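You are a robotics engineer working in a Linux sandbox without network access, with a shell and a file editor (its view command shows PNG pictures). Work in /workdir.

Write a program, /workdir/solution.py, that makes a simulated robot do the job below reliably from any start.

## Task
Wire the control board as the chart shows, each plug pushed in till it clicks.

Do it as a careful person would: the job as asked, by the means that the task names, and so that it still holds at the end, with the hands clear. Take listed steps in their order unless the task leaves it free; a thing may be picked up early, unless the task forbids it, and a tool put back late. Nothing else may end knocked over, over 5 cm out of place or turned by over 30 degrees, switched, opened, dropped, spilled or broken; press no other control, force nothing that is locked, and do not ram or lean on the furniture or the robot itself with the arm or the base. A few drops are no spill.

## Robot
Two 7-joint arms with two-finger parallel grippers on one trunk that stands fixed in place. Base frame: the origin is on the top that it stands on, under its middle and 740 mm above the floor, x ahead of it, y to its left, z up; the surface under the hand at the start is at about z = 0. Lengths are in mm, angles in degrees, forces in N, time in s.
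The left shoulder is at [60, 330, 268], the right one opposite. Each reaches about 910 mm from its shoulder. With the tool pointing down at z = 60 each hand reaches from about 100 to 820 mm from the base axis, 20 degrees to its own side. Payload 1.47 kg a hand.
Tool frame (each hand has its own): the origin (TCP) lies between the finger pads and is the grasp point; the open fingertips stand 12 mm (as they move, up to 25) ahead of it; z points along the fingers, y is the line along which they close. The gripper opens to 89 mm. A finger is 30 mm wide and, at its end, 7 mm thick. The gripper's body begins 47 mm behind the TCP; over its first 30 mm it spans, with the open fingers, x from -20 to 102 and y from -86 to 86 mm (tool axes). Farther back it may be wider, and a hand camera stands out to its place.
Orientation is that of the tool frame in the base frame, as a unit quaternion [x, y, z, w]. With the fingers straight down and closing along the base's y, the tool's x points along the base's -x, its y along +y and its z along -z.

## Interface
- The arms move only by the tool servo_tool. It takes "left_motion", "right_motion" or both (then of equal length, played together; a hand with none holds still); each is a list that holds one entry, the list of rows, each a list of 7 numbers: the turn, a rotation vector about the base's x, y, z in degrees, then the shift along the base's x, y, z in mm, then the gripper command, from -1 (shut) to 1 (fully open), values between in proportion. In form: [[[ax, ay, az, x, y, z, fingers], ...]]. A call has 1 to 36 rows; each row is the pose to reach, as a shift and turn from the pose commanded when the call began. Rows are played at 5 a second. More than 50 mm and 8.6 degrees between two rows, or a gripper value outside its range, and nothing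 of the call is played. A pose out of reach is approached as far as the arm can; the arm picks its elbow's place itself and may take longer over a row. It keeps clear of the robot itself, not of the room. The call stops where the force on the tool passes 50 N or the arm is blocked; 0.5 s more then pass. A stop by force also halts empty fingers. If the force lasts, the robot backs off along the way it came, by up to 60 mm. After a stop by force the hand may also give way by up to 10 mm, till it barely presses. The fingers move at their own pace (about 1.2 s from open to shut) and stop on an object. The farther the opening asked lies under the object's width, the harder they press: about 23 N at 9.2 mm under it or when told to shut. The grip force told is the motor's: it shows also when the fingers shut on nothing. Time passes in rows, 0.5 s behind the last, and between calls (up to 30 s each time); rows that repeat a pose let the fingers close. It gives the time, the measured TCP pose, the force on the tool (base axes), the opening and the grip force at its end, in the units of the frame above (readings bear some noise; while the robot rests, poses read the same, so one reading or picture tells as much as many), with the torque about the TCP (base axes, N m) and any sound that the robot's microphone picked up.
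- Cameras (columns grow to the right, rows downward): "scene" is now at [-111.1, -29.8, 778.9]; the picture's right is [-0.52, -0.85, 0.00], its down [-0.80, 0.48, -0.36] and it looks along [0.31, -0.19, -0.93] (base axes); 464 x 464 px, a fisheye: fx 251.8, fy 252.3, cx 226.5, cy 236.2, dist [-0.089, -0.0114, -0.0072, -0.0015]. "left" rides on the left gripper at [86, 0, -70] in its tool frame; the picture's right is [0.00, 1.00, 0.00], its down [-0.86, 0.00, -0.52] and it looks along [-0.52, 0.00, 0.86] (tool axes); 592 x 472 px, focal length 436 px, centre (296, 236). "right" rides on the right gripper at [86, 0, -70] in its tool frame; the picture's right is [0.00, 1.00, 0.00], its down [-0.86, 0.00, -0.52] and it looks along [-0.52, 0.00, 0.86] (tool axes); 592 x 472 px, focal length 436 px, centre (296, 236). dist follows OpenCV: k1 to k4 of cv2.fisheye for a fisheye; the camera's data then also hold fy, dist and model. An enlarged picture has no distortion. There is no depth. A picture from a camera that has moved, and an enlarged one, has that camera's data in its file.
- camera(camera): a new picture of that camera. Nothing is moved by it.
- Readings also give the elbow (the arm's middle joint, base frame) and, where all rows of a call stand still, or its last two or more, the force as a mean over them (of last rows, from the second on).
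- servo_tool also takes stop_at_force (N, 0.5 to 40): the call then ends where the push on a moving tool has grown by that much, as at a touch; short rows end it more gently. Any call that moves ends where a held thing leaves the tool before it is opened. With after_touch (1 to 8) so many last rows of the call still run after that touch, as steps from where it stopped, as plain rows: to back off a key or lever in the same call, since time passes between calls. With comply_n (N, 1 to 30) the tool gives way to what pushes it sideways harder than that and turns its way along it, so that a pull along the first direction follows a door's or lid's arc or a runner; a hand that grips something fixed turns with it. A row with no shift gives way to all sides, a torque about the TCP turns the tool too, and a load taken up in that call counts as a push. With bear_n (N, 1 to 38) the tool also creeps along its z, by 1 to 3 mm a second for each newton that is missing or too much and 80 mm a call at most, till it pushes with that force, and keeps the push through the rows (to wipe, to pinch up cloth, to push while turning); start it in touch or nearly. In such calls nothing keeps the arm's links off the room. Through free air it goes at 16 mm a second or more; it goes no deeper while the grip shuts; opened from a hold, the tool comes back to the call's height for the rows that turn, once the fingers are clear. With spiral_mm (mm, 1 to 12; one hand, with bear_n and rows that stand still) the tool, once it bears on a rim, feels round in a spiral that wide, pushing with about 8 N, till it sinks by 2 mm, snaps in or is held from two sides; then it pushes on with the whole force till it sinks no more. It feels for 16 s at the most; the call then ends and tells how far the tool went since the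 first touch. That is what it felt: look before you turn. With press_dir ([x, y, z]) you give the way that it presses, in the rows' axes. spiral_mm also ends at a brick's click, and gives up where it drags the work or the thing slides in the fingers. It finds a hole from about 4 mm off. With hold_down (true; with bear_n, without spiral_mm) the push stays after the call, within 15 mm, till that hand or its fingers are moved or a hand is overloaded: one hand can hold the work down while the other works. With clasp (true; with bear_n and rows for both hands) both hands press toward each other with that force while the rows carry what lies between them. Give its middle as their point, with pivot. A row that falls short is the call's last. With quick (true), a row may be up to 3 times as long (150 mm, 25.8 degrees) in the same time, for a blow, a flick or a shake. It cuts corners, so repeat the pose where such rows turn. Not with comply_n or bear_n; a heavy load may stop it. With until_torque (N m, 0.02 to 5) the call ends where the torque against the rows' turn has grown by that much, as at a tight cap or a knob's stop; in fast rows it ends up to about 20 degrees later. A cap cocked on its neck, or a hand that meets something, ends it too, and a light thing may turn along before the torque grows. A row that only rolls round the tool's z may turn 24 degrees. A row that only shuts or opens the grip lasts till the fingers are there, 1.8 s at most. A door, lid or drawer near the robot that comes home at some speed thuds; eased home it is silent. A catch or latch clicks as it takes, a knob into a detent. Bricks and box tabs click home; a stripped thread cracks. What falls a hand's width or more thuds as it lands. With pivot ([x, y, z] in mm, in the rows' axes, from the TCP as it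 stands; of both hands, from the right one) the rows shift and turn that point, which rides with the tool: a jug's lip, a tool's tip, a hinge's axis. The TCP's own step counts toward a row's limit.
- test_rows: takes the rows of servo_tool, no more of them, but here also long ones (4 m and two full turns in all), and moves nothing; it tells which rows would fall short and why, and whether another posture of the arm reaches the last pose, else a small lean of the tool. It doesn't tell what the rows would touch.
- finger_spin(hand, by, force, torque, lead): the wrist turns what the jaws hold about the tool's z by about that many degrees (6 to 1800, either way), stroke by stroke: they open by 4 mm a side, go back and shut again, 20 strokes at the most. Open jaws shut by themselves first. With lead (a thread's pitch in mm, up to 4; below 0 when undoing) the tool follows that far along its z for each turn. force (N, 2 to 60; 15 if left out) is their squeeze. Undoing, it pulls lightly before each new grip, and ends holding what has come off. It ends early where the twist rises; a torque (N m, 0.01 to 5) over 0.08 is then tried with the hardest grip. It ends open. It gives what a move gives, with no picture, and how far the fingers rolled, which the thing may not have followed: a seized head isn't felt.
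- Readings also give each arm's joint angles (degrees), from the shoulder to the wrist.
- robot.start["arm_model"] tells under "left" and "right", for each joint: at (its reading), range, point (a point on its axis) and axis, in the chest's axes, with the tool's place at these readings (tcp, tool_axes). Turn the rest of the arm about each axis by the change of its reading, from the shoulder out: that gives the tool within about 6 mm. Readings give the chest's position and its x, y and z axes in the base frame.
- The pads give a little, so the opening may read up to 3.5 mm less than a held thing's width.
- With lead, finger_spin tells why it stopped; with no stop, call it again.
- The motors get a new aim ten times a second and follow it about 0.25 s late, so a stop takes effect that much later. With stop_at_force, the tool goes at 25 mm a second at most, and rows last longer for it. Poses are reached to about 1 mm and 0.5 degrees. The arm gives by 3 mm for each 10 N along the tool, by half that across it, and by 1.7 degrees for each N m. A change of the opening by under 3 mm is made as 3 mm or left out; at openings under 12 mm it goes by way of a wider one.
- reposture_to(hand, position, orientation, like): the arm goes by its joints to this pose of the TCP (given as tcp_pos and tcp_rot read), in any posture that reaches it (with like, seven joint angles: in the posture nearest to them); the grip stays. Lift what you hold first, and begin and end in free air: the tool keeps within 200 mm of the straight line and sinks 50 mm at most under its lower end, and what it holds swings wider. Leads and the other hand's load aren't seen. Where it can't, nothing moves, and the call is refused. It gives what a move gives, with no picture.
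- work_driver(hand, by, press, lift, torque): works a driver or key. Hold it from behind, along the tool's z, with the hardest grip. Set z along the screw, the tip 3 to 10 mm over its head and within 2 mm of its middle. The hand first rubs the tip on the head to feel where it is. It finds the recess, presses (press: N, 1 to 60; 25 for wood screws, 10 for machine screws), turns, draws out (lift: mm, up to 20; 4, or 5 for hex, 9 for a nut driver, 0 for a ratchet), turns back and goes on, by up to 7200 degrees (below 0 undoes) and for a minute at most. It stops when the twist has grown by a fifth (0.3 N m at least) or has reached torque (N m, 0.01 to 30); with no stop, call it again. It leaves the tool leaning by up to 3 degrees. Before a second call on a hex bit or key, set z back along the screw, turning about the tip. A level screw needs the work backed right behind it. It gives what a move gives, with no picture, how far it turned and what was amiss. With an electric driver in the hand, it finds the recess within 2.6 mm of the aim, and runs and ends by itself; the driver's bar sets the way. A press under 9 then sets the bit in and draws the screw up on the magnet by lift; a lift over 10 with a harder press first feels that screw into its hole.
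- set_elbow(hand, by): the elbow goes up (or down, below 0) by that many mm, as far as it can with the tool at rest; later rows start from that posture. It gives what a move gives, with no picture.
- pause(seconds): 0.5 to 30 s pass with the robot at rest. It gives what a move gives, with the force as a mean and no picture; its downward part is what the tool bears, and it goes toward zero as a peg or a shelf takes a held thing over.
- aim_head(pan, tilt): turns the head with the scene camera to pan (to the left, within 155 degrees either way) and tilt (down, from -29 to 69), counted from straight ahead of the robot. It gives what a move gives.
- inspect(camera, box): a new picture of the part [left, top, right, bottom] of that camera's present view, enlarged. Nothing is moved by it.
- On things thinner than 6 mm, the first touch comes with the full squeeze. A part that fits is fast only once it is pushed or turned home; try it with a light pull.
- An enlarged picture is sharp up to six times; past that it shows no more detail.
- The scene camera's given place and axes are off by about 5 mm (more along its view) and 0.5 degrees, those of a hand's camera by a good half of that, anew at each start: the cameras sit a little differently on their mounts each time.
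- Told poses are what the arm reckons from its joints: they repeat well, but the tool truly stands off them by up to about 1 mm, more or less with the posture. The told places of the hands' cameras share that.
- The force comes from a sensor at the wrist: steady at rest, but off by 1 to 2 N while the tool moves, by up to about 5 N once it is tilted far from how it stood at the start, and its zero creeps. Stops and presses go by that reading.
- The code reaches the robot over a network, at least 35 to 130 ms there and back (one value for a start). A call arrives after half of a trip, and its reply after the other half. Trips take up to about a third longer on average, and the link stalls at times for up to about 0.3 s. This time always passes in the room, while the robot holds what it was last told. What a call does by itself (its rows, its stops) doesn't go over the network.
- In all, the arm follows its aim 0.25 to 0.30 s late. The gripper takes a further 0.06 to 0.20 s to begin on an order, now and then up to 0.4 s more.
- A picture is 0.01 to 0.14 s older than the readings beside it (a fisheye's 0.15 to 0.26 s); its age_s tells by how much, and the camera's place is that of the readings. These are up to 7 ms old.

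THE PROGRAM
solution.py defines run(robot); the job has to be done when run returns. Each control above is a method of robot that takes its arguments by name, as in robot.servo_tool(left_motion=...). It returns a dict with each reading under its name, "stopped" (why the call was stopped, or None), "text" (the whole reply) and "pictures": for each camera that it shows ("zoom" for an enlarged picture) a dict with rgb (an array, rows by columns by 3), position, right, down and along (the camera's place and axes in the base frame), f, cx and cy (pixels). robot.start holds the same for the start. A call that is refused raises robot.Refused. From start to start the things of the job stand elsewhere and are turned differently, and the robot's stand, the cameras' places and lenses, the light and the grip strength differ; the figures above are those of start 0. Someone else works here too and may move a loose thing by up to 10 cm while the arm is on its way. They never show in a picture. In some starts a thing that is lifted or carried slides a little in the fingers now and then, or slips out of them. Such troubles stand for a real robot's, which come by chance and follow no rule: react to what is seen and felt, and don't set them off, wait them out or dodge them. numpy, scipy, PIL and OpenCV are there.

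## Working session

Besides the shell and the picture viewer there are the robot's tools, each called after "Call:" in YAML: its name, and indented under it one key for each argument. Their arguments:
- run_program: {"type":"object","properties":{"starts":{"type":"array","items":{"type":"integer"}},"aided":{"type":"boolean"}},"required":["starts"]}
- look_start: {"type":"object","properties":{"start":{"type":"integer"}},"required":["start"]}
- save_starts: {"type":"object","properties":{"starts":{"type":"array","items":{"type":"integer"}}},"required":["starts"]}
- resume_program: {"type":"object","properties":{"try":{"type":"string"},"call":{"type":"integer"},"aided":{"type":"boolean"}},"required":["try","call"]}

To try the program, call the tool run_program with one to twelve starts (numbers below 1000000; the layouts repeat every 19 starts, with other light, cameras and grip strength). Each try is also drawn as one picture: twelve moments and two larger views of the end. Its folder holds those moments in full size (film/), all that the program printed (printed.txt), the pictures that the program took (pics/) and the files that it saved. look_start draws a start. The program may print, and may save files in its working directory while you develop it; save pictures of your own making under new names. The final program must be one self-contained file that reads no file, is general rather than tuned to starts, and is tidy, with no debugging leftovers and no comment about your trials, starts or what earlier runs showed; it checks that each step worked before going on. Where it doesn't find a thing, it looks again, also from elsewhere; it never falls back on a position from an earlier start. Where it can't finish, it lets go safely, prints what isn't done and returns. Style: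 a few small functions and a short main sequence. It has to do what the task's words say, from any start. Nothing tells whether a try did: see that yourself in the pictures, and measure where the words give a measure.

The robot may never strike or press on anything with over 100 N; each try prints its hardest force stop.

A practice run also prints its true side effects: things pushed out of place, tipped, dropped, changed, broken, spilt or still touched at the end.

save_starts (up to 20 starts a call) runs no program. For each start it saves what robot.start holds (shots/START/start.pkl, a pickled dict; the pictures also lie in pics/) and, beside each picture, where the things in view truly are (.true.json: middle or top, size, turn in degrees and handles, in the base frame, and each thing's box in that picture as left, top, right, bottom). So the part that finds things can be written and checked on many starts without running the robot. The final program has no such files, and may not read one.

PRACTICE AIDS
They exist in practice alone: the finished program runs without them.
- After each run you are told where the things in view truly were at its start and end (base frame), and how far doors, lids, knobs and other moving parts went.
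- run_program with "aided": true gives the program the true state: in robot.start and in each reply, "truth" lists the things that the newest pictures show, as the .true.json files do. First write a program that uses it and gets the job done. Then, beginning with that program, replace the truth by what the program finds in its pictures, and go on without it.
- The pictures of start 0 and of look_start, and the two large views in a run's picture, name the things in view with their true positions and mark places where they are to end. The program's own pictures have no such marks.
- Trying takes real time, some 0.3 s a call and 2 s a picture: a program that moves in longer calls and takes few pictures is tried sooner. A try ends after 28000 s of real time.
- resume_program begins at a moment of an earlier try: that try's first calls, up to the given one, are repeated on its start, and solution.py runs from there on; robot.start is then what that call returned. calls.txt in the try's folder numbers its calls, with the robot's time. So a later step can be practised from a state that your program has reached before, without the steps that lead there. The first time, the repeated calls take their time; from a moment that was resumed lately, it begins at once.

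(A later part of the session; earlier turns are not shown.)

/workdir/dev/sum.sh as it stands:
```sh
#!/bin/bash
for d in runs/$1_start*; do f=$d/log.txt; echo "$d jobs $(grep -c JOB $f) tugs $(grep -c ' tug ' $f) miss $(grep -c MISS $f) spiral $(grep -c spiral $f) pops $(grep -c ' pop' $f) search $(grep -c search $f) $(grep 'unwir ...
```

```bash
cd /workdir; dev/sum.sh 017 | head -150; wc -l dev/*.py
```

```text
runs/017_start20 jobs 18 tugs 3 miss 0 spiral 0 pops 0 search 0  579 unwired [] real 679 cpu 80
       518 SETBACK the fingers met something
runs/017_start22 jobs 17 tugs 3 miss 0 spiral 0 pops 0 search 0  562 unwired [] real 676 cpu 73
runs/017_start24 jobs 21 tugs 3 miss 2 spiral 2 pops 2 search 0  704 unwired [] real 867 cpu 90
       484 SETBACK a cable drew tight
       581 SETBACK the fingers met something
       661 SETBACK the plug sits askew in the fingers
runs/017_start25 jobs 15 tugs 1 miss 0 spiral 0 pops 0 search 0  523 unwired [] real 624 cpu 66
runs/017_start26 jobs 16 tugs 2 miss 1 spiral 1 pops 0 search 0  557 unwired [] real 691 cpu 72
runs/017_start27 jobs 60 tugs 28 miss 1 spiral 1 pops 18 search 0 1481 unwired [(7, 10), (8, 11)] real 1797 cpu 224
       479 SETBACK the fingers met something
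       526 SETBACK the fingers did not shut on it
       538 SETBACK the fingers met something
       653 SETBACK the fingers did not shut on it
       698 SETBACK the fingers met something
       778 SETBACK the fingers met something
       855 SETBACK the fingers met something
       904 SETBACK the fingers did not shut on it
       949 SETBACK the fingers met something
      1031 SETBACK the fingers did not shut on it
      1078 SETBACK the fingers met something
      1155 SETBACK the fingers met something
      1211 SETBACK the fingers did not shut on it
      1226 SETBACK the fingers did not shut on it
      1238 SETBACK the fingers met something
      1253 SETBACK the plug is not where it was seen
      1305 SETBACK a cable drew tight
      1361 SETBACK a cable drew tight
      1390 SETBACK out of reach
      1408 SETBACK a cable drew tight
      1420 SETBACK the fingers met something
      1431 SETBACK the fingers met something
      1442 SETBACK the fingers met something
      1452 SETBACK out of reach
      1463 SETBACK the fingers met something
      1473 SETBACK out of reach
runs/017_start28 jobs 60 tugs 35 miss 1 spiral 1 pops 3 search 3 1337 unwired [(8, 11)] real 1730 cpu 231
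       517 SETBACK a cable drew tight
       541 SETBACK it was in the wrong socket
       560 SETBACK the fingers did not shut on it
       579 SETBACK the fingers did not shut on it
       595 SETBACK the fingers met something
       608 SETBACK the fingers did not shut on it
       626 SETBACK a cable drew tight
       637 SETBACK out of reach
       650 SETBACK the fingers did not shut on it
       664 SETBACK the fingers did not shut on it
       678 SETBACK the fingers did not shut on it
       697 SETBACK a cable drew tight
       711 SETBACK the fingers did not shut on it
       723 SETBACK the fingers met something
       733 SETBACK out of reach
       751 SETBACK a cable drew tight
       824 SETBACK a cable drew tight
       843 SETBACK a cable drew tight
       944 SETBACK the fingers met something
       961 SETBACK the fingers met something
       978 SETBACK the fingers met something
       995 SETBACK the fingers met something
      1023 SETBACK the plug sits askew in the fingers
      1062 SETBACK the fingers did not shut on it
      1077 SETBACK the fingers did not shut on it
      1092 SETBACK the fingers did not shut on it
      1107 SETBACK the fingers did not shut on it
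      1122 SETBACK the fingers did not shut on it
      1137 SETBACK the fingers did not shut on it
      1152 SETBACK the fingers did not shut on it
      1167 SETBACK the fingers did not shut on it
      1182 SETBACK the fingers did not shut on it
      1218 SETBACK the fingers did not shut on it
      1269 SETBACK the fingers did not shut on it
      1308 SETBACK the fingers did not shut on it
      1328 SETBACK the fingers did not shut on it
runs/017_start29 jobs 15 tugs 1 miss 0 spiral 0 pops 0 search 0  527 unwired [] real 609 cpu 67
   431 dev/act.py
   463 dev/act_old.py
    34 dev/base.py
     7 dev/calls.py
    23 dev/e1.py
    14 dev/e2.py
    28 dev/ex.py
     9 dev/flip.py
    26 dev/geo.py
    23 dev/kin.py
    21 dev/lay.py
    16 dev/ld.py
    16 dev/mont.py
    24 dev/off.py
   246 dev/plan.py
    21 dev/q1.py
    56 dev/rod.py
   415 dev/see.py
   363 dev/see_old.py
    27 dev/shim.py
    18 dev/sv.py
    11 dev/t1.py
    10 dev/t2.py
    26 dev/t3.py
    12 dev/t4.py
    56 dev/t5.py
    12 dev/t6.py
    13 dev/v1.py
    25 dev/v2.py
    19 dev/v3.py
    31 dev/v4.py
  2496 total
```

```bash
cd /workdir; cat dev/act.py
```

```text
from plan import *

# ---------------------------------------------------------------- the arms

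DOWN = Rot.from_quat([0, 1, 0, 0])
FINGERTIP = 25.0                    # the TCP's height when the shut fingers touch the table
CARRY_HEIGHT = FINGERTIP + 40       # clears the plugs that are in
SAG = 1.3                           # a tip is aimed this much high, as the arm gives under the push
UNFOLD = [[10, -20, 0, 128, 0, 72, -90], [10, -24, 5, 128, -70, 5, -60], [10, -20, 0, 120, -155, -75, -20]]
PARKED = [91, 22, -101, 110, -158, -75, -17]  # in this posture the forearm keeps low behind the hand


class Setback(Exception):
    """A step did not work, and the table has to be looked at anew."""


class Hand:
    """An arm; its turns are counted from fingers down and closing along y."""

    def __init__(self, robot, name):
        self.robot, self.name, self.side = robot, name, 1 if name == "left" else -1
        self.mount, self.sockets, self.opening, self.parked = np.zeros(6), None, 89.0, False
        self.take_in(robot.start)
        self.aim, self.aim_rot = self.position, self.rot

    def take_in(self, reply):
        self.position = np.array(reply[self.name + "_tcp_pos"], float)
        self.rot = Rot.from_quat(reply[self.name + "_tcp_rot"]) * DOWN.inv()
        self.force = np.array(reply[self.name + "_contact_force"], float)
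        self.gap, self.heard = reply[self.name + "_finger_gap"], reply.get("heard") or ""

    def move(self, position=None, rot=None, opening=None, step=40.0, rest=1, **options):
        """Goes straight to a pose by step mm a row and stays for rest rows; whether nothing stopped it."""
        position = self.aim if position is None else np.array(position, float)
        rot = self.aim_rot if rot is None else rot
        self.opening = self.opening if opening is None else opening
        whole = np.r_[(rot * self.aim_rot.inv()).as_rotvec(degrees=True), position - self.aim]
        count = int(np.clip(np.ceil(max(np.linalg.norm(whole[:3]) / 8, np.linalg.norm(whole[3:]) / step)), 1, 36 - rest))
        rows = [[*(whole * min(k / count, 1)).tolist(), 2 * self.opening / 89 - 1] for k in range(1, count + rest + 1)]
        reply = self.robot.servo_tool(**{self.name + "_motion": [rows]}, **options)
        self.take_in(reply)
        self.parked = False
        self.aim, self.aim_rot = (self.position, self.rot) if reply["stopped"] else (position, rot)
        return not reply["stopped"]

    def settle(self, position):
        """Goes to a place and corrects what is missing across the way of the push."""
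        self.move(position, step=5)
        for _ in range(3):
            miss = position - self.position
            if np.linalg.norm(miss[1:]) > 0.5:
                self.move(self.aim + np.clip(0.7 * miss, -2, 2))

    def reach_over(self, position, rot, opening=None):
        if self.aim[2] > position[2] + 60:
            self.move([*position[:2], max(position[2], 150)], rot, opening, rest=0)
        self.move(position, rot, opening, rest=2)

    def take_posture(self, angles):
        model = self.robot.start["arm_model"][self.name]
        point, rot = np.array(model["tcp"], float), Rot.from_matrix(np.array(model["tool_axes"]).T)
        for angle, at, on_axis, axis in list(zip(angles, model["at"], model["point"], model["axis"]))[::-1]:
            joint = Rot.from_rotvec(np.array(axis) * (angle - at), degrees=True)
            point, rot = joint.apply(point - on_axis) + on_axis, joint * rot
        point = point + self.robot.start["chest position"]
        self.take_in(self.robot.reposture_to(hand=self.name, position=point.tolist(),
                                             orientation=rot.as_quat().tolist(), like=angles))
        self.aim, self.aim_rot = self.position, self.rot

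    def rise(self):
        """Lets go and rises; if a cable clings to the fingers, sinks again and gives way to its pull."""
        if self.opening == 0:
            self.move(opening=max(self.gap + 7, CABLE_OPENING), rest=0)
        for _ in range(4):
            low, zero = self.aim, self.force
            if low[2] > 130 or self.move([*low[:2], 130], step=5, rest=0, stop_at_force=4):
                return
            way = turn(heading(self.force - zero)).apply([12, 0, 0])
            self.move(low + way + [0, 0, 2], step=5, rest=0, stop_at_force=6)

    def park(self):
        """Leaves the scene camera's view of the leads."""
        if not self.parked:
            self.rise()
            self.move([382, 281 * self.side, 280], turn(0), rest=0)
            self.take_posture(PARKED)
            self.parked = True

    def look(self, point=None, half=40.0):
        """A view from the hand's camera; with a point, enlarged to half mm round it."""
        if point is None:
            return View(self.robot.camera(camera=self.name)["pictures"][self.name], self.mount)
        start = self.robot.start
        first = start["pictures"][self.name]
        moved = self.rot * DOWN * Rot.from_quat(start[self.name + "_tcp_rot"]).inv()
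        view = View(dict(first, position=self.position + moved.apply(first["position"] - start[self.name + "_tcp_pos"]),
                         **{key: moved.apply(first[key]) for key in ("right", "down", "along")}), self.mount)
        size = np.array(first["rgb"].shape[1::-1], float)
        reach = size / size[1] * half * view.f / np.linalg.norm(point - view.position)
        middle = np.clip(view.project(point), reach, size - reach)
        box = np.r_[middle - reach, middle + reach].round().tolist()
        return View(self.robot.inspect(camera=self.name, box=box)["pictures"]["zoom"], self.mount)


# ---------------------------------------------------------------- measuring the cameras and the board

def scene_pictures(robot):
    """Enlarged pictures of the table: all of it, then its left, right and middle."""
    lens = robot.camera(camera="scene")["pictures"]["scene"]
    axes = np.stack([lens["right"], lens["down"], lens["along"]], 1)
    matrix = np.array([[lens["f"], 0, lens["cx"]], [0, lens["fy"], lens["cy"]], [0, 0, 1]])
    pictures = []
    for near, far, y, half in ((0, 520, 30, 520), (110, 480, 330, 165), (110, 480, -270, 165), (110, 480, 30, 165)):
        seen = (grid([near, far], [y - half, y + half], [20]).reshape(-1, 3) - lens["position"]) @ axes
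        pixels = cv2.fisheye.distortPoints((seen[:, :2] / seen[:, 2:])[None], matrix, np.array(lens["dist"]))[0]
        box = np.r_[pixels.min(0), pixels.max(0)].tolist()
        pictures.append(robot.inspect(camera="scene", box=box)["pictures"]["zoom"])
    return pictures


def calibrate(hand, sockets):
    """Finds the hand camera's mount and the sockets' places from views of their frames."""
    face, y = sockets[0, 0], np.clip(130 * hand.side, sockets[-1, 1] + 80, sockets[0, 1] - 80)
    pictures = []
    for back, aside, z, yaw in ((100, 70, 130, 0), (70, 60, 85, -35), (70, 0, 75, 0), (70, -60, 85, 35), (100, -70, 130, 0)):
        hand.reach_over([face - back, y + aside * hand.side, z], turn(yaw * hand.side), 89)
        pictures.append(hand.look().picture)
    hand.park()

    def row(values):
        return np.stack([values[6] + ALONG * values[8], values[7] - ALONG + values[9:], 0 * ALONG + SOCKET_Z], 1)

    def residuals(values):
        misses = [View(picture, values[:6]).project(row(values)[k]) - pixel for picture, k, pixel in seen]
        return np.r_[np.ravel(misses) / 0.7, (values - guess) / doubt]
    values = guess = np.r_[np.zeros(6), sockets[0, :2], np.zeros(15)]
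    doubt = np.r_[[3] * 3, [0.3] * 3, 30, 30, 0.02, [0.5] * 14]
    for reach in (15, 5, 3):
        seen = []
        for view in (View(picture, values[:6]) for picture in pictures):
            for k, middle in enumerate(row(values)):
                found, match = find_socket(view, COLOURS[k], middle, reach)
                if match > 0.8:
                    seen.append((view.picture, k, view.project(found)))
        values = least_squares(residuals, values, loss="soft_l1").x
    note("calib", hand.name, len(seen), np.round(0.7 * residuals(values)[:2 * len(seen)].std(), 2), np.round(values[:8], 2))
    if len(seen) < 6:
        raise Setback(f"the {hand.name} hand's camera does not make out the sockets")
    hand.mount, hand.sockets = values[:6], row(values)


def scene_mount(pictures, sockets):
    """The scene camera's mount, from where it shows the sockets."""
    view = overhead([View(picture) for picture in pictures])
    found, match = zip(*[find_socket(view, colour, middle, 6) for colour, middle in zip(COLOURS, find_board(view))])
    pixels = View(pictures[0]).project(np.array(found))

    def residuals(mount):
        misses = (View(pictures[0], mount).project(sockets) - pixels)[np.array(match) > 0.6]
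        return np.r_[misses.ravel() / 0.3, mount / [4, 4, 6, 0.4, 0.4, 0.4]]
    return least_squares(residuals, np.zeros(6), loss="soft_l1").x


# ---------------------------------------------------------------- the state of the job

class Job:
    def __init__(self, robot):
        self.robot, self.hands = robot, [Hand(robot, "left"), Hand(robot, "right")]
        self.sockets = self.mount = self.eye = None
        self.filled, self.plugs, self.troubles = [], [], []

    def measure(self):
        """Unfolds the arms, finds the board and fixes the cameras on it."""
        for hand in self.hands:
            hand.take_posture(UNFOLD[0])
        for hand, angles in product(self.hands, UNFOLD[1:] + [PARKED]):
            hand.take_posture(angles)
        for pan, tilt in ((0, 62), (15, 55), (-15, 68)):
            self.robot.aim_head(pan=pan, tilt=tilt)
            pictures = scene_pictures(self.robot)
            sockets = find_board(overhead([View(picture) for picture in pictures]))
            if sockets is not None:
                break
        else:
            raise Setback("the board is not to be seen")
        for hand in self.hands:
            calibrate(hand, sockets)
        share = ramp(sockets[:, 1:2], -130, 130)
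        self.sockets = share * self.hands[0].sockets + (1 - share) * self.hands[1].sockets
        self.mount = scene_mount(pictures, self.sockets)
        note("MOUNTS", [h.mount.round(3).tolist() for h in self.hands], self.mount.round(3).tolist(), self.sockets[[0, -1]].round(2).tolist())

    def survey(self):
        """Finds all plugs, in their sockets or loose, and which two make a lead."""
        view = overhead([View(picture, self.mount) for picture in scene_pictures(self.robot)])
        note("survey")
        seated = [plug for plug in (plug_at(view, self.sockets, k) for k in self.filled) if plug]
        self.eye, self.filled = view.position, [plug.socket for plug in seated]
        earlier, self.plugs = self.plugs, []
        for colour in TIP:
            plugs = [plug for plug in seated if plug.colour == colour]
            plugs += find_plugs(view, colour, self.sockets[0, 0], plugs)
            if len(plugs) < COLOURS.count(colour):
                plugs += self.search(colour, plugs)
            if plugs:
                pair_plugs(view, plugs, earlier)
            self.plugs += plugs
        note("  seen", *["%s-%s/%d" % (*[q.socket if q.socket is not None else "(%d,%d,%d)" % (*q.middle[:2], q.yaw) for q in (p, p.mate)], p.doubt) for i, p in enumerate(self.plugs) if p.mate in self.plugs[i:]], [p for p in self.plugs if not p.mate or p.score < 0.7 or p.socket is not None and not self.is_home(p)], len(self.plugs))

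    def search(self, colour, known):
        """Looks with the hands' cameras for plugs that the scene camera does not show."""
        found = []
        for hand, y in product(self.hands, (100, 300)):
            if len(known + found) < COLOURS.count(colour):
                hand.reach_over([self.sockets[0, 0] - 100, y * hand.side, 220], turn(0), 89)
                found += find_plugs(overhead([hand.look()]), colour, self.sockets[0, 0], known + found)
                hand.park()
        note("  search", colour, found)
        return found

    def is_home(self, plug):
        return plug.socket is not None and self.sockets[plug.socket, 0] - BODY[0] - plug.middle[0] < 2.5

    def unwired(self):
        homes = {plug.socket: plug for plug in self.plugs if self.is_home(plug)}
        return [(a, b) for a, b in WIRES if a not in homes or b not in homes or homes[a].mate is not homes[b]]

    def points(self, but):
        """Points (x, y, top, hardness) on the board's foot and on the leads, but for some plugs."""
        foot = grid([self.sockets[0, 0] - 9], np.arange(self.sockets[-1, 1] - 50, self.sockets[0, 1] + 40, 3), [10], [1])
        return np.concatenate([foot.reshape(-1, 4)] + [plug.points() for plug in self.plugs if plug not in but])

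    def trouble_at(self, place):
        return 0.55 * BLOCKED * sum(np.linalg.norm((place - earlier)[:2]) < 12 for earlier in self.troubles)

    def hand_for(self, *places):
        return min(self.hands, key=lambda hand: stretch(hand.side, *places))


# ---------------------------------------------------------------- handling a plug

def close_look(hand, plug, eye):
    """The plug's pose from three close views; eye is where it was first seen from."""
    views = []
    for aside in (-35 * hand.side, 35 * hand.side, 0):
        rot = turn(plug.yaw + aside)
        hand.reach_over(plug.middle + rot.apply([-7, 0, 95]), rot, OPENING)
        views.append(hand.look(plug.middle, 36))
    sight = (plug.middle - eye) / (plug.middle - eye)[2]
    middles = plug.middle + grid(span(6, 1.5), span(6, 1.5), [0]) + np.outer([0, 4, 8, 12, 16, 20], sight)
    near = best_plug(views, plug.colour, middles, plug.yaw + span(12, 4))
    found = fit_plug(views, near, [4, 4, 4, 8, 12, 20])
    note("  close", plug, round(near.score, 2), found)
    if near.score < 0.4 or found.score < 0.4:
        raise Setback("the plug is not where it was seen")
    return found


def pinch(hand, centre, yaw, opening, floor, width):
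    """Comes down round a thing, to a floor, and shuts on it; higher, if a cable lies in the way."""
    hand.reach_over([*centre[:2], CARRY_HEIGHT], turn(yaw), opening)
    if np.linalg.norm(hand.position - hand.aim) > 4:
        raise Setback("out of reach")
    zero = hand.force
    free = hand.move([*centre[:2], FINGERTIP + floor], step=5, stop_at_force=8)
    note("  down", hand.position, hand.force - zero)
    if hand.position[2] > FINGERTIP + floor + 5:
        raise Setback("the fingers met something")
    if not free or hand.force[2] - zero[2] > 2:
        hand.move([*centre[:2], hand.position[2] + 0.7])
    hand.move(opening=0, rest=0)
    if hand.gap > width + 1.2 > 10:
        note("  fat", hand.gap)
        hand.move(opening=opening + 2, rest=0)
        hand.move([*centre[:2], FINGERTIP + floor + 4])
        hand.move(opening=0, rest=0)
    hand.move(rest=1)
    note("  shut", hand.position, hand.force - zero, hand.gap)
    if not width - 1.5 < hand.gap < width + 1.2:
        raise Setback("the fingers did not shut on it")


def carry(hand, place, rot=None, strain=4.5):
    """Takes what is held to a place, and eases back if a cable draws tight."""
    start, width, zero = hand.aim, hand.gap, hand.force
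    if not hand.move(place, rot, step=5, rest=0, stop_at_force=4.5) or np.linalg.norm(hand.force - zero) > strain:
        back = start - hand.aim
        hand.move(hand.aim + back * 25 / max(np.linalg.norm(back), 25), step=8)
        raise Setback("a cable drew tight" if hand.gap > width - 1.5 else "it slipped from the fingers")


def lay_down(hand, place, rot):
    """Lays what is held on the table; where it cannot get to the place, where it is."""
    if hand.gap > 2:
        hand.move([*place[:2], hand.aim[2]], rot, step=5, rest=0, stop_at_force=4.5)
        hand.move([*hand.aim[:2], FINGERTIP + 3], step=5, rest=0, stop_at_force=4.5)


def in_hand(hand, plug):
    """The pose of a gripped plug in the hand's frame; the fingers square it."""
    pitch = np.degrees(np.arcsin(hand.rot.inv().apply(plug.axes[:, 0])[2]))
    return Plug(plug.colour, [*hand.rot.inv().apply(plug.middle - hand.position), 0, pitch, 0], plug.score)


def lined_up(held, socket, gap):
    """The hand's place and turn that put a held plug's tip level, a gap before a socket."""
    rot = turn(0, -np.clip(held.pose[4], -10, 10))
    return socket + [-gap, 0, SAG] - rot.apply(held.point([BODY[0] + TIP[held.colour], 0, 0])), rot


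def take_aim(hand, held, socket):
    """Looks at the held plug and its socket together; gives both anew."""
    hand.move(*lined_up(held, socket, 18), step=8, rest=3)
    yaw, pitch, roll = (hand.rot * turn(*held.pose[3:])).as_euler("ZYX", degrees=True)
    guess = Plug(held.colour, [*(hand.position + hand.rot.apply(held.middle)), yaw, -pitch, roll])
    view = hand.look(guess.point([8, 0, 0]), 29)
    seen = fit_plug([view], guess, [4, 1, 4, 0.2, 8, 0.2], held=True)
    hole, match = find_hole(view, held.colour, socket)
    note("  held", held, "d", np.round(seen.pose - guess.pose, 1), round(seen.score, 2), "hole", np.round(hole - socket, 1)[1:], round(match, 2))
    if seen.score < 0.4 or abs(in_hand(hand, seen).pose[4]) > 15:
        raise Setback("the plug sits askew in the fingers")
    return in_hand(hand, seen), hole if match > 0.6 else socket


def push_home(hand, touch, depth, zero):
    """Pushes straight ahead till the plug clicks or will not go on; touch is the x where its tip meets the face."""
    line = hand.aim + [touch - hand.position[0], 0, 0]
    trace = []  # dev
    for ahead in range(4, 28, 3):
        hand.move(line + [ahead, 0, 0], step=1.5)
        went, push = hand.position[0] - touch, zero[0] - hand.force[0]
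        clicked = "snap" in hand.heard and went > depth - 4
        trace.append("%.1f/%.0f,%.0f,%.0f" % (went, push, *(hand.force - zero)[1:]))  # dev
        if clicked or push > (12 if went < 1.5 else 26):
            break
    note("    push", *trace, "CLICK" if clicked else "MISS")
    hand.move(line + [went if clicked else -3, 0, 0], step=3)
    return clicked


def plug_in(hand, held, socket):
    """Brings a held plug before its socket, lines it up and pushes it home; feels for the hole if it misses."""
    place, rot = lined_up(held, socket, 20)
    carry(hand, [min(hand.aim[0], place[0] + 12), hand.aim[1], CARRY_HEIGHT])
    carry(hand, [*place[:2], CARRY_HEIGHT], rot)
    carry(hand, place)
    for attempt in range(3):
        held, hole = take_aim(hand, held, socket)
        place, rot = lined_up(held, hole, 3)
        hand.move(place - [7, 0, 0], rot, step=8, rest=0)
        hand.settle(place)
        zero = hand.force
        if attempt:
            hand.move(rest=2, bear_n=9, spiral_mm=2 + attempt, press_dir=[1, 0, 0])
            note("    spiral", hand.position - place, hand.heard)
        if "snap" in hand.heard or push_home(hand, place[0] + 3, TIP[held.colour], zero):
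            return
    hand.move(place - [20, 0, 0], step=8)
    raise Setback("the plug did not click in")


def move_plug(job, plug, k, back):
    """Takes a plug and puts it into socket k; or, without a socket, lays it on the table."""
    hand = job.hand_for(plug.middle, plug.middle if k is None else job.sockets[k])
    source, plug = plug.socket, close_look(hand, plug, job.eye)
    floor = plug.middle[2] - 5 if plug.middle[2] > 7.5 else 1.2
    pinch(hand, plug.point([-back, 0, 0]), plug.yaw, OPENING, floor, 2 * BODY[1])
    held, origin = in_hand(hand, plug), (hand.aim, hand.aim_rot)
    if source is not None:
        hand.move(hand.aim - [25, 0, 0], step=3)
        job.filled.remove(source)
        origin = hand.aim - [30, 0, 0], hand.aim_rot
    try:
        if k is None:
            raise Setback("it was in the wrong socket")
        plug_in(hand, held, hand.sockets[k])
        job.filled.append(k)
    except Setback:
        hand.move([*hand.aim[:2], CARRY_HEIGHT], step=5, rest=0, stop_at_force=4.5)
        lay_down(hand, *origin)
        raise


def free_plug(job, plug, k):
    """Brings a plug that the fingers cannot get at into the open, by a tug at the cable."""
    tug = best_tug(job, plug, job.sockets[k])
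    if not tug:
        raise Setback("its cable offers no grip")
    job.troubles.append(tug.grip)
    hand = job.hand_for(tug.grip, tug.grip + tug.shift)
    yaw = (tug.yaw + tug.twist / 2 + 90) % 180 - 90 - tug.twist / 2
    pinch(hand, tug.grip, yaw, CABLE_OPENING, max(tug.grip[2] - 6, 0.3), 2 * CABLE_RADIUS)
    try:
        carry(hand, [*hand.aim[:2], CARRY_HEIGHT if tug.aloft else FINGERTIP + 8])
        carry(hand, hand.aim + tug.shift, turn(yaw + tug.twist), strain=1.5)
    finally:
        lay_down(hand, hand.aim, hand.aim_rot)


def do_move(job, plug, k):
    cost, back = best_grip(job.points(but=[plug]), plug)
    cost += job.trouble_at(plug.middle) + 12 * ramp(abs(plug.yaw), 110, 130)
    cost += 0 if k is None else out_of_reach(plug.middle, job.sockets[k])
    note("JOB", plug, "->", k, "cost", round(cost, 1), "back", back)
    if cost >= BLOCKED and plug.socket is None:
        free_plug(job, plug, k)
    else:
        job.troubles.append(plug.middle)
        move_plug(job, plug, k, back)


def wire_board(job):
    job.measure()
    job.survey()
    for _ in range(60):
        move = next_move(job)
        if not move:
            break
        try:
            do_move(job, *move)
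        except Setback as why:
            note("SETBACK", why)
        for hand in job.hands:
            hand.park()
        job.survey()


def run(robot):
    job = Job(robot)
    wire_board(job)
    note("unwired", job.unwired())
```

```bash
cd /workdir; cat dev/plan.py
```

```text
from see import *


def note(*a):  # dev
    print(*a)  # dev


# ---------------------------------------------------------------- how a lead slides

NODES = 23                          # of a lead's chain: two in each plug, the rest along the cable
STIFFNESS = 175.0 ** 3              # a cable's bending stiffness over its friction on the table (mm^3)
PLUG_FRICTION = 220.0               # in mm of cable


def chain_of(plug):
    """A lead as a chain of points, from this plug's nose to its mate's."""
    ends = [[12, 0, 0], [-10, 0, 0]]
    cable = plug.course[np.linspace(0, len(plug.course) - 1, NODES - 4).round().astype(int)]
    return np.r_[plug.point(ends), cable, plug.mate.point(ends[::-1])][:, :2]


def lead_of(chain, colour, heights):
    """The plug at the start of a chain, with its cable and its mate."""
    plug, mate = (Plug(colour, [*(10 * nose + 12 * rear) / 22, z, heading(nose - rear), 0, 0])
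                  for nose, rear, z in ((*chain[:2], heights[0]), (*chain[:-3:-1], heights[1])))
    join(plug, mate, draped(resampled(chain[2:-2], 72), plug, mate))
    return plug


def trail(chain, stops, friction, stiffness):
    """The shapes of a springy chain on a rough table while its start goes through stops (x, y, turn)."""
    links = np.diff(chain, axis=0)
    lengths, angles = np.linalg.norm(links, axis=1)[:, None], np.unwrap(np.arctan2(links[:, 1], links[:, 0]))
    bend = np.eye(len(links)) - np.eye(len(links), k=-1)
    spring, later = bend.T @ (stiffness[:, None] * bend), np.maximum(*np.indices(bend.shape))
    shapes, rest = [chain], angles
    for *start, turned in stops:
        for _ in range(6):
            links = lengths * np.stack([np.cos(angles), np.sin(angles)], 1)
            slide = start + np.cumsum(links, 0) - shapes[-1][1:]
            drag = friction / (np.linalg.norm(slide, axis=1) + 0.3)
            swing = links @ [[0, 1], [-1, 0]]
            slope = (spring @ (angles - rest - np.radians(turned))
                     + (swing * np.cumsum((drag[:, None] * slide)[::-1], 0)[::-1]).sum(1))
            curve = spring + swing @ swing.T * np.cumsum(drag[::-1])[::-1][later]
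            angles = angles - np.clip(np.linalg.solve(curve, slope), -0.3, 0.3)
        shapes.append(np.cumsum(np.r_[[start], lengths * np.stack([np.cos(angles), np.sin(angles)], 1)], 0))
    return np.array(shapes)


def dragged(chain, node, goal, twist, lifted, pinned):
    """A lead's shapes while a node is carried to a goal; lifted mm of cable do not touch the table."""
    link = CABLE / (NODES - 5)
    stops = np.linspace([*chain[node], 0], [*goal[:2], twist], 9)[1:]
    friction = np.full(NODES, link)
    friction[:2], friction[-2:] = PLUG_FRICTION / 2, PLUG_FRICTION * (50 if pinned else 0.5)
    friction *= ramp(link * abs(np.arange(NODES) - max(node, 2)), lifted - 30, lifted + 30)
    stiffness = np.full(NODES, STIFFNESS / link)
    stiffness[:3] = stiffness[-3:] = 30 * STIFFNESS / link
    shapes = trail(chain[node:], stops, friction[node + 1:], stiffness[node:-1])
    if node:
        ahead = trail(chain[node::-1], stops, friction[node - 1::-1], stiffness[node:0:-1])
        shapes = np.concatenate([ahead[:, :0:-1], shapes], 1)
    return shapes


# ---------------------------------------------------------------- choosing what to do next

OPENING = 20.0
CABLE_OPENING = 12.0
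BLOCKED = 10.0                      # the cost from which on a grip is not tried
REACH = 560.0

Move = namedtuple("Move", "plug socket wire first second")
Tug = namedtuple("Tug", "grip yaw shift twist aloft")


def stretch(side, *places):
    return max(np.hypot(place[0] - 60, place[1] - 330 * side) for place in places)


def out_of_reach(*places):
    return 2 * BLOCKED * ramp(min(stretch(side, *places) for side in (1, -1)), REACH - 30, REACH + 10)


def crowding(points, centre, yaw, opening, floor=0.0, doubt=0.0):
    """What it costs to put the fingers down round a centre, among points (x, y, top, hardness)."""
    points = points[points[:, 2] > floor]
    along, across = abs((points[:, :3] - centre) @ turn(yaw).as_matrix())[:, :2].T
    top, hardness = points[:, 2] - floor, points[:, 3]
    room = np.maximum(along - 15, across - opening / 2 - np.where((top > 14) & (hardness == 1), 12, 7))
    between = np.maximum(along - 15, across - opening / 2)
    return np.max(2 * BLOCKED * hardness * ramp(room, np.where(hardness < 1, 5, 3) + doubt, -doubt)
                  + BLOCKED * (top > 7) * ramp(between, 5 + doubt, 1 - doubt), initial=0)


def best_grip(points, plug, doubt=0.0):
    """The cost of gripping a plug, and how far behind its middle the fingers should come."""
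    points = points[np.linalg.norm(points[:, :2] - plug.middle[:2], axis=1) < 60]
    if not len(points):
        return 0.0, 7
    return min((crowding(points, plug.point([-back, 0, 0]), plug.yaw, OPENING, plug.middle[2] - BODY[2], doubt)
                + 0.03 * (back - 7) ** 2, back) for back in (7, 10, 13, 15))


def overrun(shapes, points, radius):
    """How far moving nodes go on, at most, after they meet one of the points; -10 if they meet none."""
    meets = cdist(shapes.reshape(-1, 2), points[:, :2]).min(1, initial=99) < radius
    return np.linalg.norm(shapes - shapes[-1], axis=2).ravel()[meets].max(initial=-10)


def shove(shapes, points):
    return min(1 + 0.1 * overrun(shapes, points, 7), 9)


def lead_points(plug):
    return np.r_[plug.points(), plug.mate.points()]


def possible_moves(job, leads, wires):
    """Each way to begin a lead, with its shapes while the first and then the second plug is put in."""
    for lead in leads:
        for plug, wire in product((lead, lead.mate), wires):
            if plug.colour == COLOURS[wire[0]] and abs(job.sockets[list(wire), 1].mean() - plug.middle[1]) < 300:
                for k in wire:
                    first = dragged(chain_of(plug), 0, job.sockets[k], -plug.yaw, 118, False)
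                    yaw = heading(first[-1, -1] - first[-1, -2])
                    yield Move(plug, k, wire, first, dragged(first[-1, ::-1], 0, job.sockets[PARTNER[k]], -yaw, 118, True))


def move_costs(job, move, fixed, leads, loops):
    """A move's own cost, and what is added for each lead that still lies loose or wire that is done."""
    plug, mate = move.plug, lead_of(move.first[-1, ::-1], move.plug.colour, (BODY[2], SOCKET_Z))
    home, other = job.sockets[move.socket], job.sockets[PARTNER[move.socket]]

    def clash(points, sliding):
        return best_grip(points, plug)[0] + 0.7 * best_grip(points, mate, 8)[0] + shove(sliding, points)
    costs = {lead: clash(points, move.first[:, 6:]) + shove(move.second[:, 6:-6], points)
             for lead, points in leads.items() if plug not in (lead, lead.mate)}
    costs.update({wire: clash(points, move.first[:, -2:]) for wire, points in loops.items() if wire != move.wire})
    crossed = (plug.middle[1] - plug.mate.middle[1]) * (home[1] - other[1]) < 0
    own = (clash(fixed, move.first[:, -2:]) + best_grip(plug.mate.points(), plug)[0]
           + 0.7 * best_grip(mate.mate.points(), mate, 8)[0] + 8 * crossed
           + 8 * ramp(abs(mate.yaw), 60, 120) + 8 * ramp(abs(plug.yaw), 90, 130)
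           + out_of_reach(plug.middle, home) + out_of_reach(mate.middle, other)
           + (abs(plug.middle[1] - home[1]) / 100) ** 2 + (abs(mate.middle[1] - other[1]) / 100) ** 2)
    return own, costs


def begin_lead(job, leads, wires):
    """The first plug and socket of the order that least crowds the plugs and shoves the other leads."""
    moves = list(possible_moves(job, leads, wires))
    fixed = job.points(but=leads + [lead.mate for lead in leads])
    nearest_last = sorted(moves, key=lambda move: -np.linalg.norm(move.second[-1] - move.first[0, ::-1]))
    loops = {move.wire: move.second[-1] for move in nearest_last}
    loops = {wire: lead_points(lead_of(chain, None, (SOCKET_Z, SOCKET_Z))) for wire, chain in loops.items()}
    lying = {lead: lead_points(lead) for lead in leads}
    rated = [(move, *move_costs(job, move, fixed, lying, loops)) for move in moves]

    def choices(loose, done):
        for move, own, costs in rated:
            lead = move.plug if move.plug in leads else move.plug.mate
            if lead in loose and move.wire not in done:
                yield (own + sum(costs.get(thing, 0) for thing in loose | done)
                       + 0.9 * rest_cost(loose - {lead}, done | {move.wire})), move

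    @lru_cache(maxsize=None)
    def rest_cost(loose, done):
        return min((cost for cost, _ in choices(loose, done)), default=50 * len(loose))
    options = [(cost + 0.3 * move.plug.doubt + job.trouble_at(move.plug.middle), move)
               for cost, move in choices(frozenset(leads), frozenset())]
    note("  options", [(round(c, 1), round(m.plug.middle[1]), m.socket) for c, m in sorted(options, key=lambda o: o[0])[:4]])
    if options:
        move = min(options, key=lambda option: option[0])[1]
        note("  expect", lead_of(move.first[-1, ::-1], "", (6, 6)))
        return move.plug, move.socket
    return None


def next_move(job):
    """The plug to take next and its socket (None to take it out), or None if nothing is left to do."""
    seated = {plug.socket: plug for plug in job.plugs if plug.socket is not None}
    for k in reversed(job.filled):
        plug = seated[k]
        if not job.is_home(plug):
            return plug, k
        if plug.mate and plug.doubt < UNTRACED and seated.get(PARTNER[k]) is not (None if plug.mate.socket is None else plug.mate):
            return plug, None
    for k, plug in seated.items():
        if plug.mate and plug.mate.socket is None and PARTNER[k] not in seated:
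            return plug.mate, PARTNER[k]
    leads = [plug for n, plug in enumerate(job.plugs)
             if plug.mate in job.plugs[n:] and plug.socket is None and plug.mate.socket is None]
    return begin_lead(job, leads, [wire for wire in WIRES if seated.keys().isdisjoint(wire)])


def cable_grips(job, plug):
    """The best places to pinch a plug's cable, near the plug and farther on: cost, index and yaw."""
    points, course = np.r_[job.points(but=[plug]), plug.body()], plug.course
    points[:, 3] = np.maximum(points[:, 3], 0.7)
    grips = []
    for k in range(4, min(36, len(course) - 20)):
        yaw = heading(course[k - 3] - course[k + 3])
        bend = np.linalg.norm(course[k] - (course[k - 4] + course[k + 4]) / 2)
        grips.append((crowding(points, course[k], yaw, CABLE_OPENING) + 0.08 * k + 0.7 * bend
                      + job.trouble_at(course[k]), k, yaw))
    return [min(part) for part in (grips[:5], grips[5:12], grips[12:]) if part]


def tugs(job, plug):
    """Ways to shift a plug by its cable: through the air if nothing lies across it, else along the table."""
    chain, mate, others = chain_of(plug), plug.mate, job.points(but=[plug, plug.mate])
    around = np.r_[others, mate.points()]
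    fixed = np.concatenate([p.points() for p in job.plugs if p.socket is not None] + [job.points(but=job.plugs)])
    for cost, k, yaw in cable_grips(job, plug):
        grip = plug.course[k]
        node = max(3, np.linalg.norm(chain[:12] - grip[:2], axis=1).argmin())
        aloft = k < 16 and cdist(resampled(chain[:node + 1], 30), around[around[:, 3] < 1, :2]).min() > 7
        twists = {0, round(np.clip(-plug.yaw, -70, 70), -1)} if aloft else [0]
        for length, aside, twist in product((30, 55, 80, 110), span(150 if aloft else 90, 30), twists):
            shift = turn(yaw + aside).apply([-length, 0, 0])
            if mate.socket is None or np.linalg.norm(grip + shift - plug.course[-1]) < CABLE - 4 * k - 60:
                shapes = dragged(chain, node, chain[node] + shift[:2], twist, 100 if aloft else 30, mate.socket is not None)
                risk = 0.4 * shove(shapes[:, node + 5 * aloft:], others) + 0.02 * length + out_of_reach(grip, grip + shift)
                if not aloft:
                    risk += (3 + 0.3 * overrun(shapes[1:, [node]], fixed, 15)
                             + 10 * ramp(cdist(shapes[1:, :3].reshape(-1, 2), around[around[:, 3] == 1, :2]).min(), 6, 2))
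                yield cost + risk, lead_of(shapes[-1], plug.colour, (BODY[2], mate.middle[2])), Tug(grip, yaw, shift, twist, aloft)


def best_tug(job, plug, socket):
    """The tug, at a plug or at its loose mate, that best brings the plug into the open; or None."""
    others = job.points(but=[plug, plug.mate])
    options = list(tugs(job, plug))
    if plug.mate.socket is None:
        options += [(cost + 2 + job.trouble_at(plug.middle), mate.mate, tug) for cost, mate, tug in tugs(job, plug.mate)]

    def total(option):
        cost, moved, _ = option
        crossed = (moved.middle[1] - moved.mate.middle[1]) * (socket[1] - moved.mate.middle[1]) < 0
        return (cost + best_grip(np.r_[others, moved.mate.points()], moved, 6)[0] + 8 * ramp(abs(moved.yaw), 50, 130)
                + out_of_reach(moved.middle, socket) + 10 * ramp(moved.middle[0], 240, 190)
                + 5 * BLOCKED * ramp(max(moved.middle[0], moved.mate.middle[0] * (plug.mate.socket is None)) - socket[0], -50, -10)
                + (3 * crossed if plug.mate.socket is not None else 0.3 * best_grip(others, moved.mate, 6)[0]))
    note("  tug", *[(round(total(o), 1), round(o[0], 1), *o[1:]) for o in sorted(options, key=total)[:1]])
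    return min(options, key=total)[2] if options else None
```

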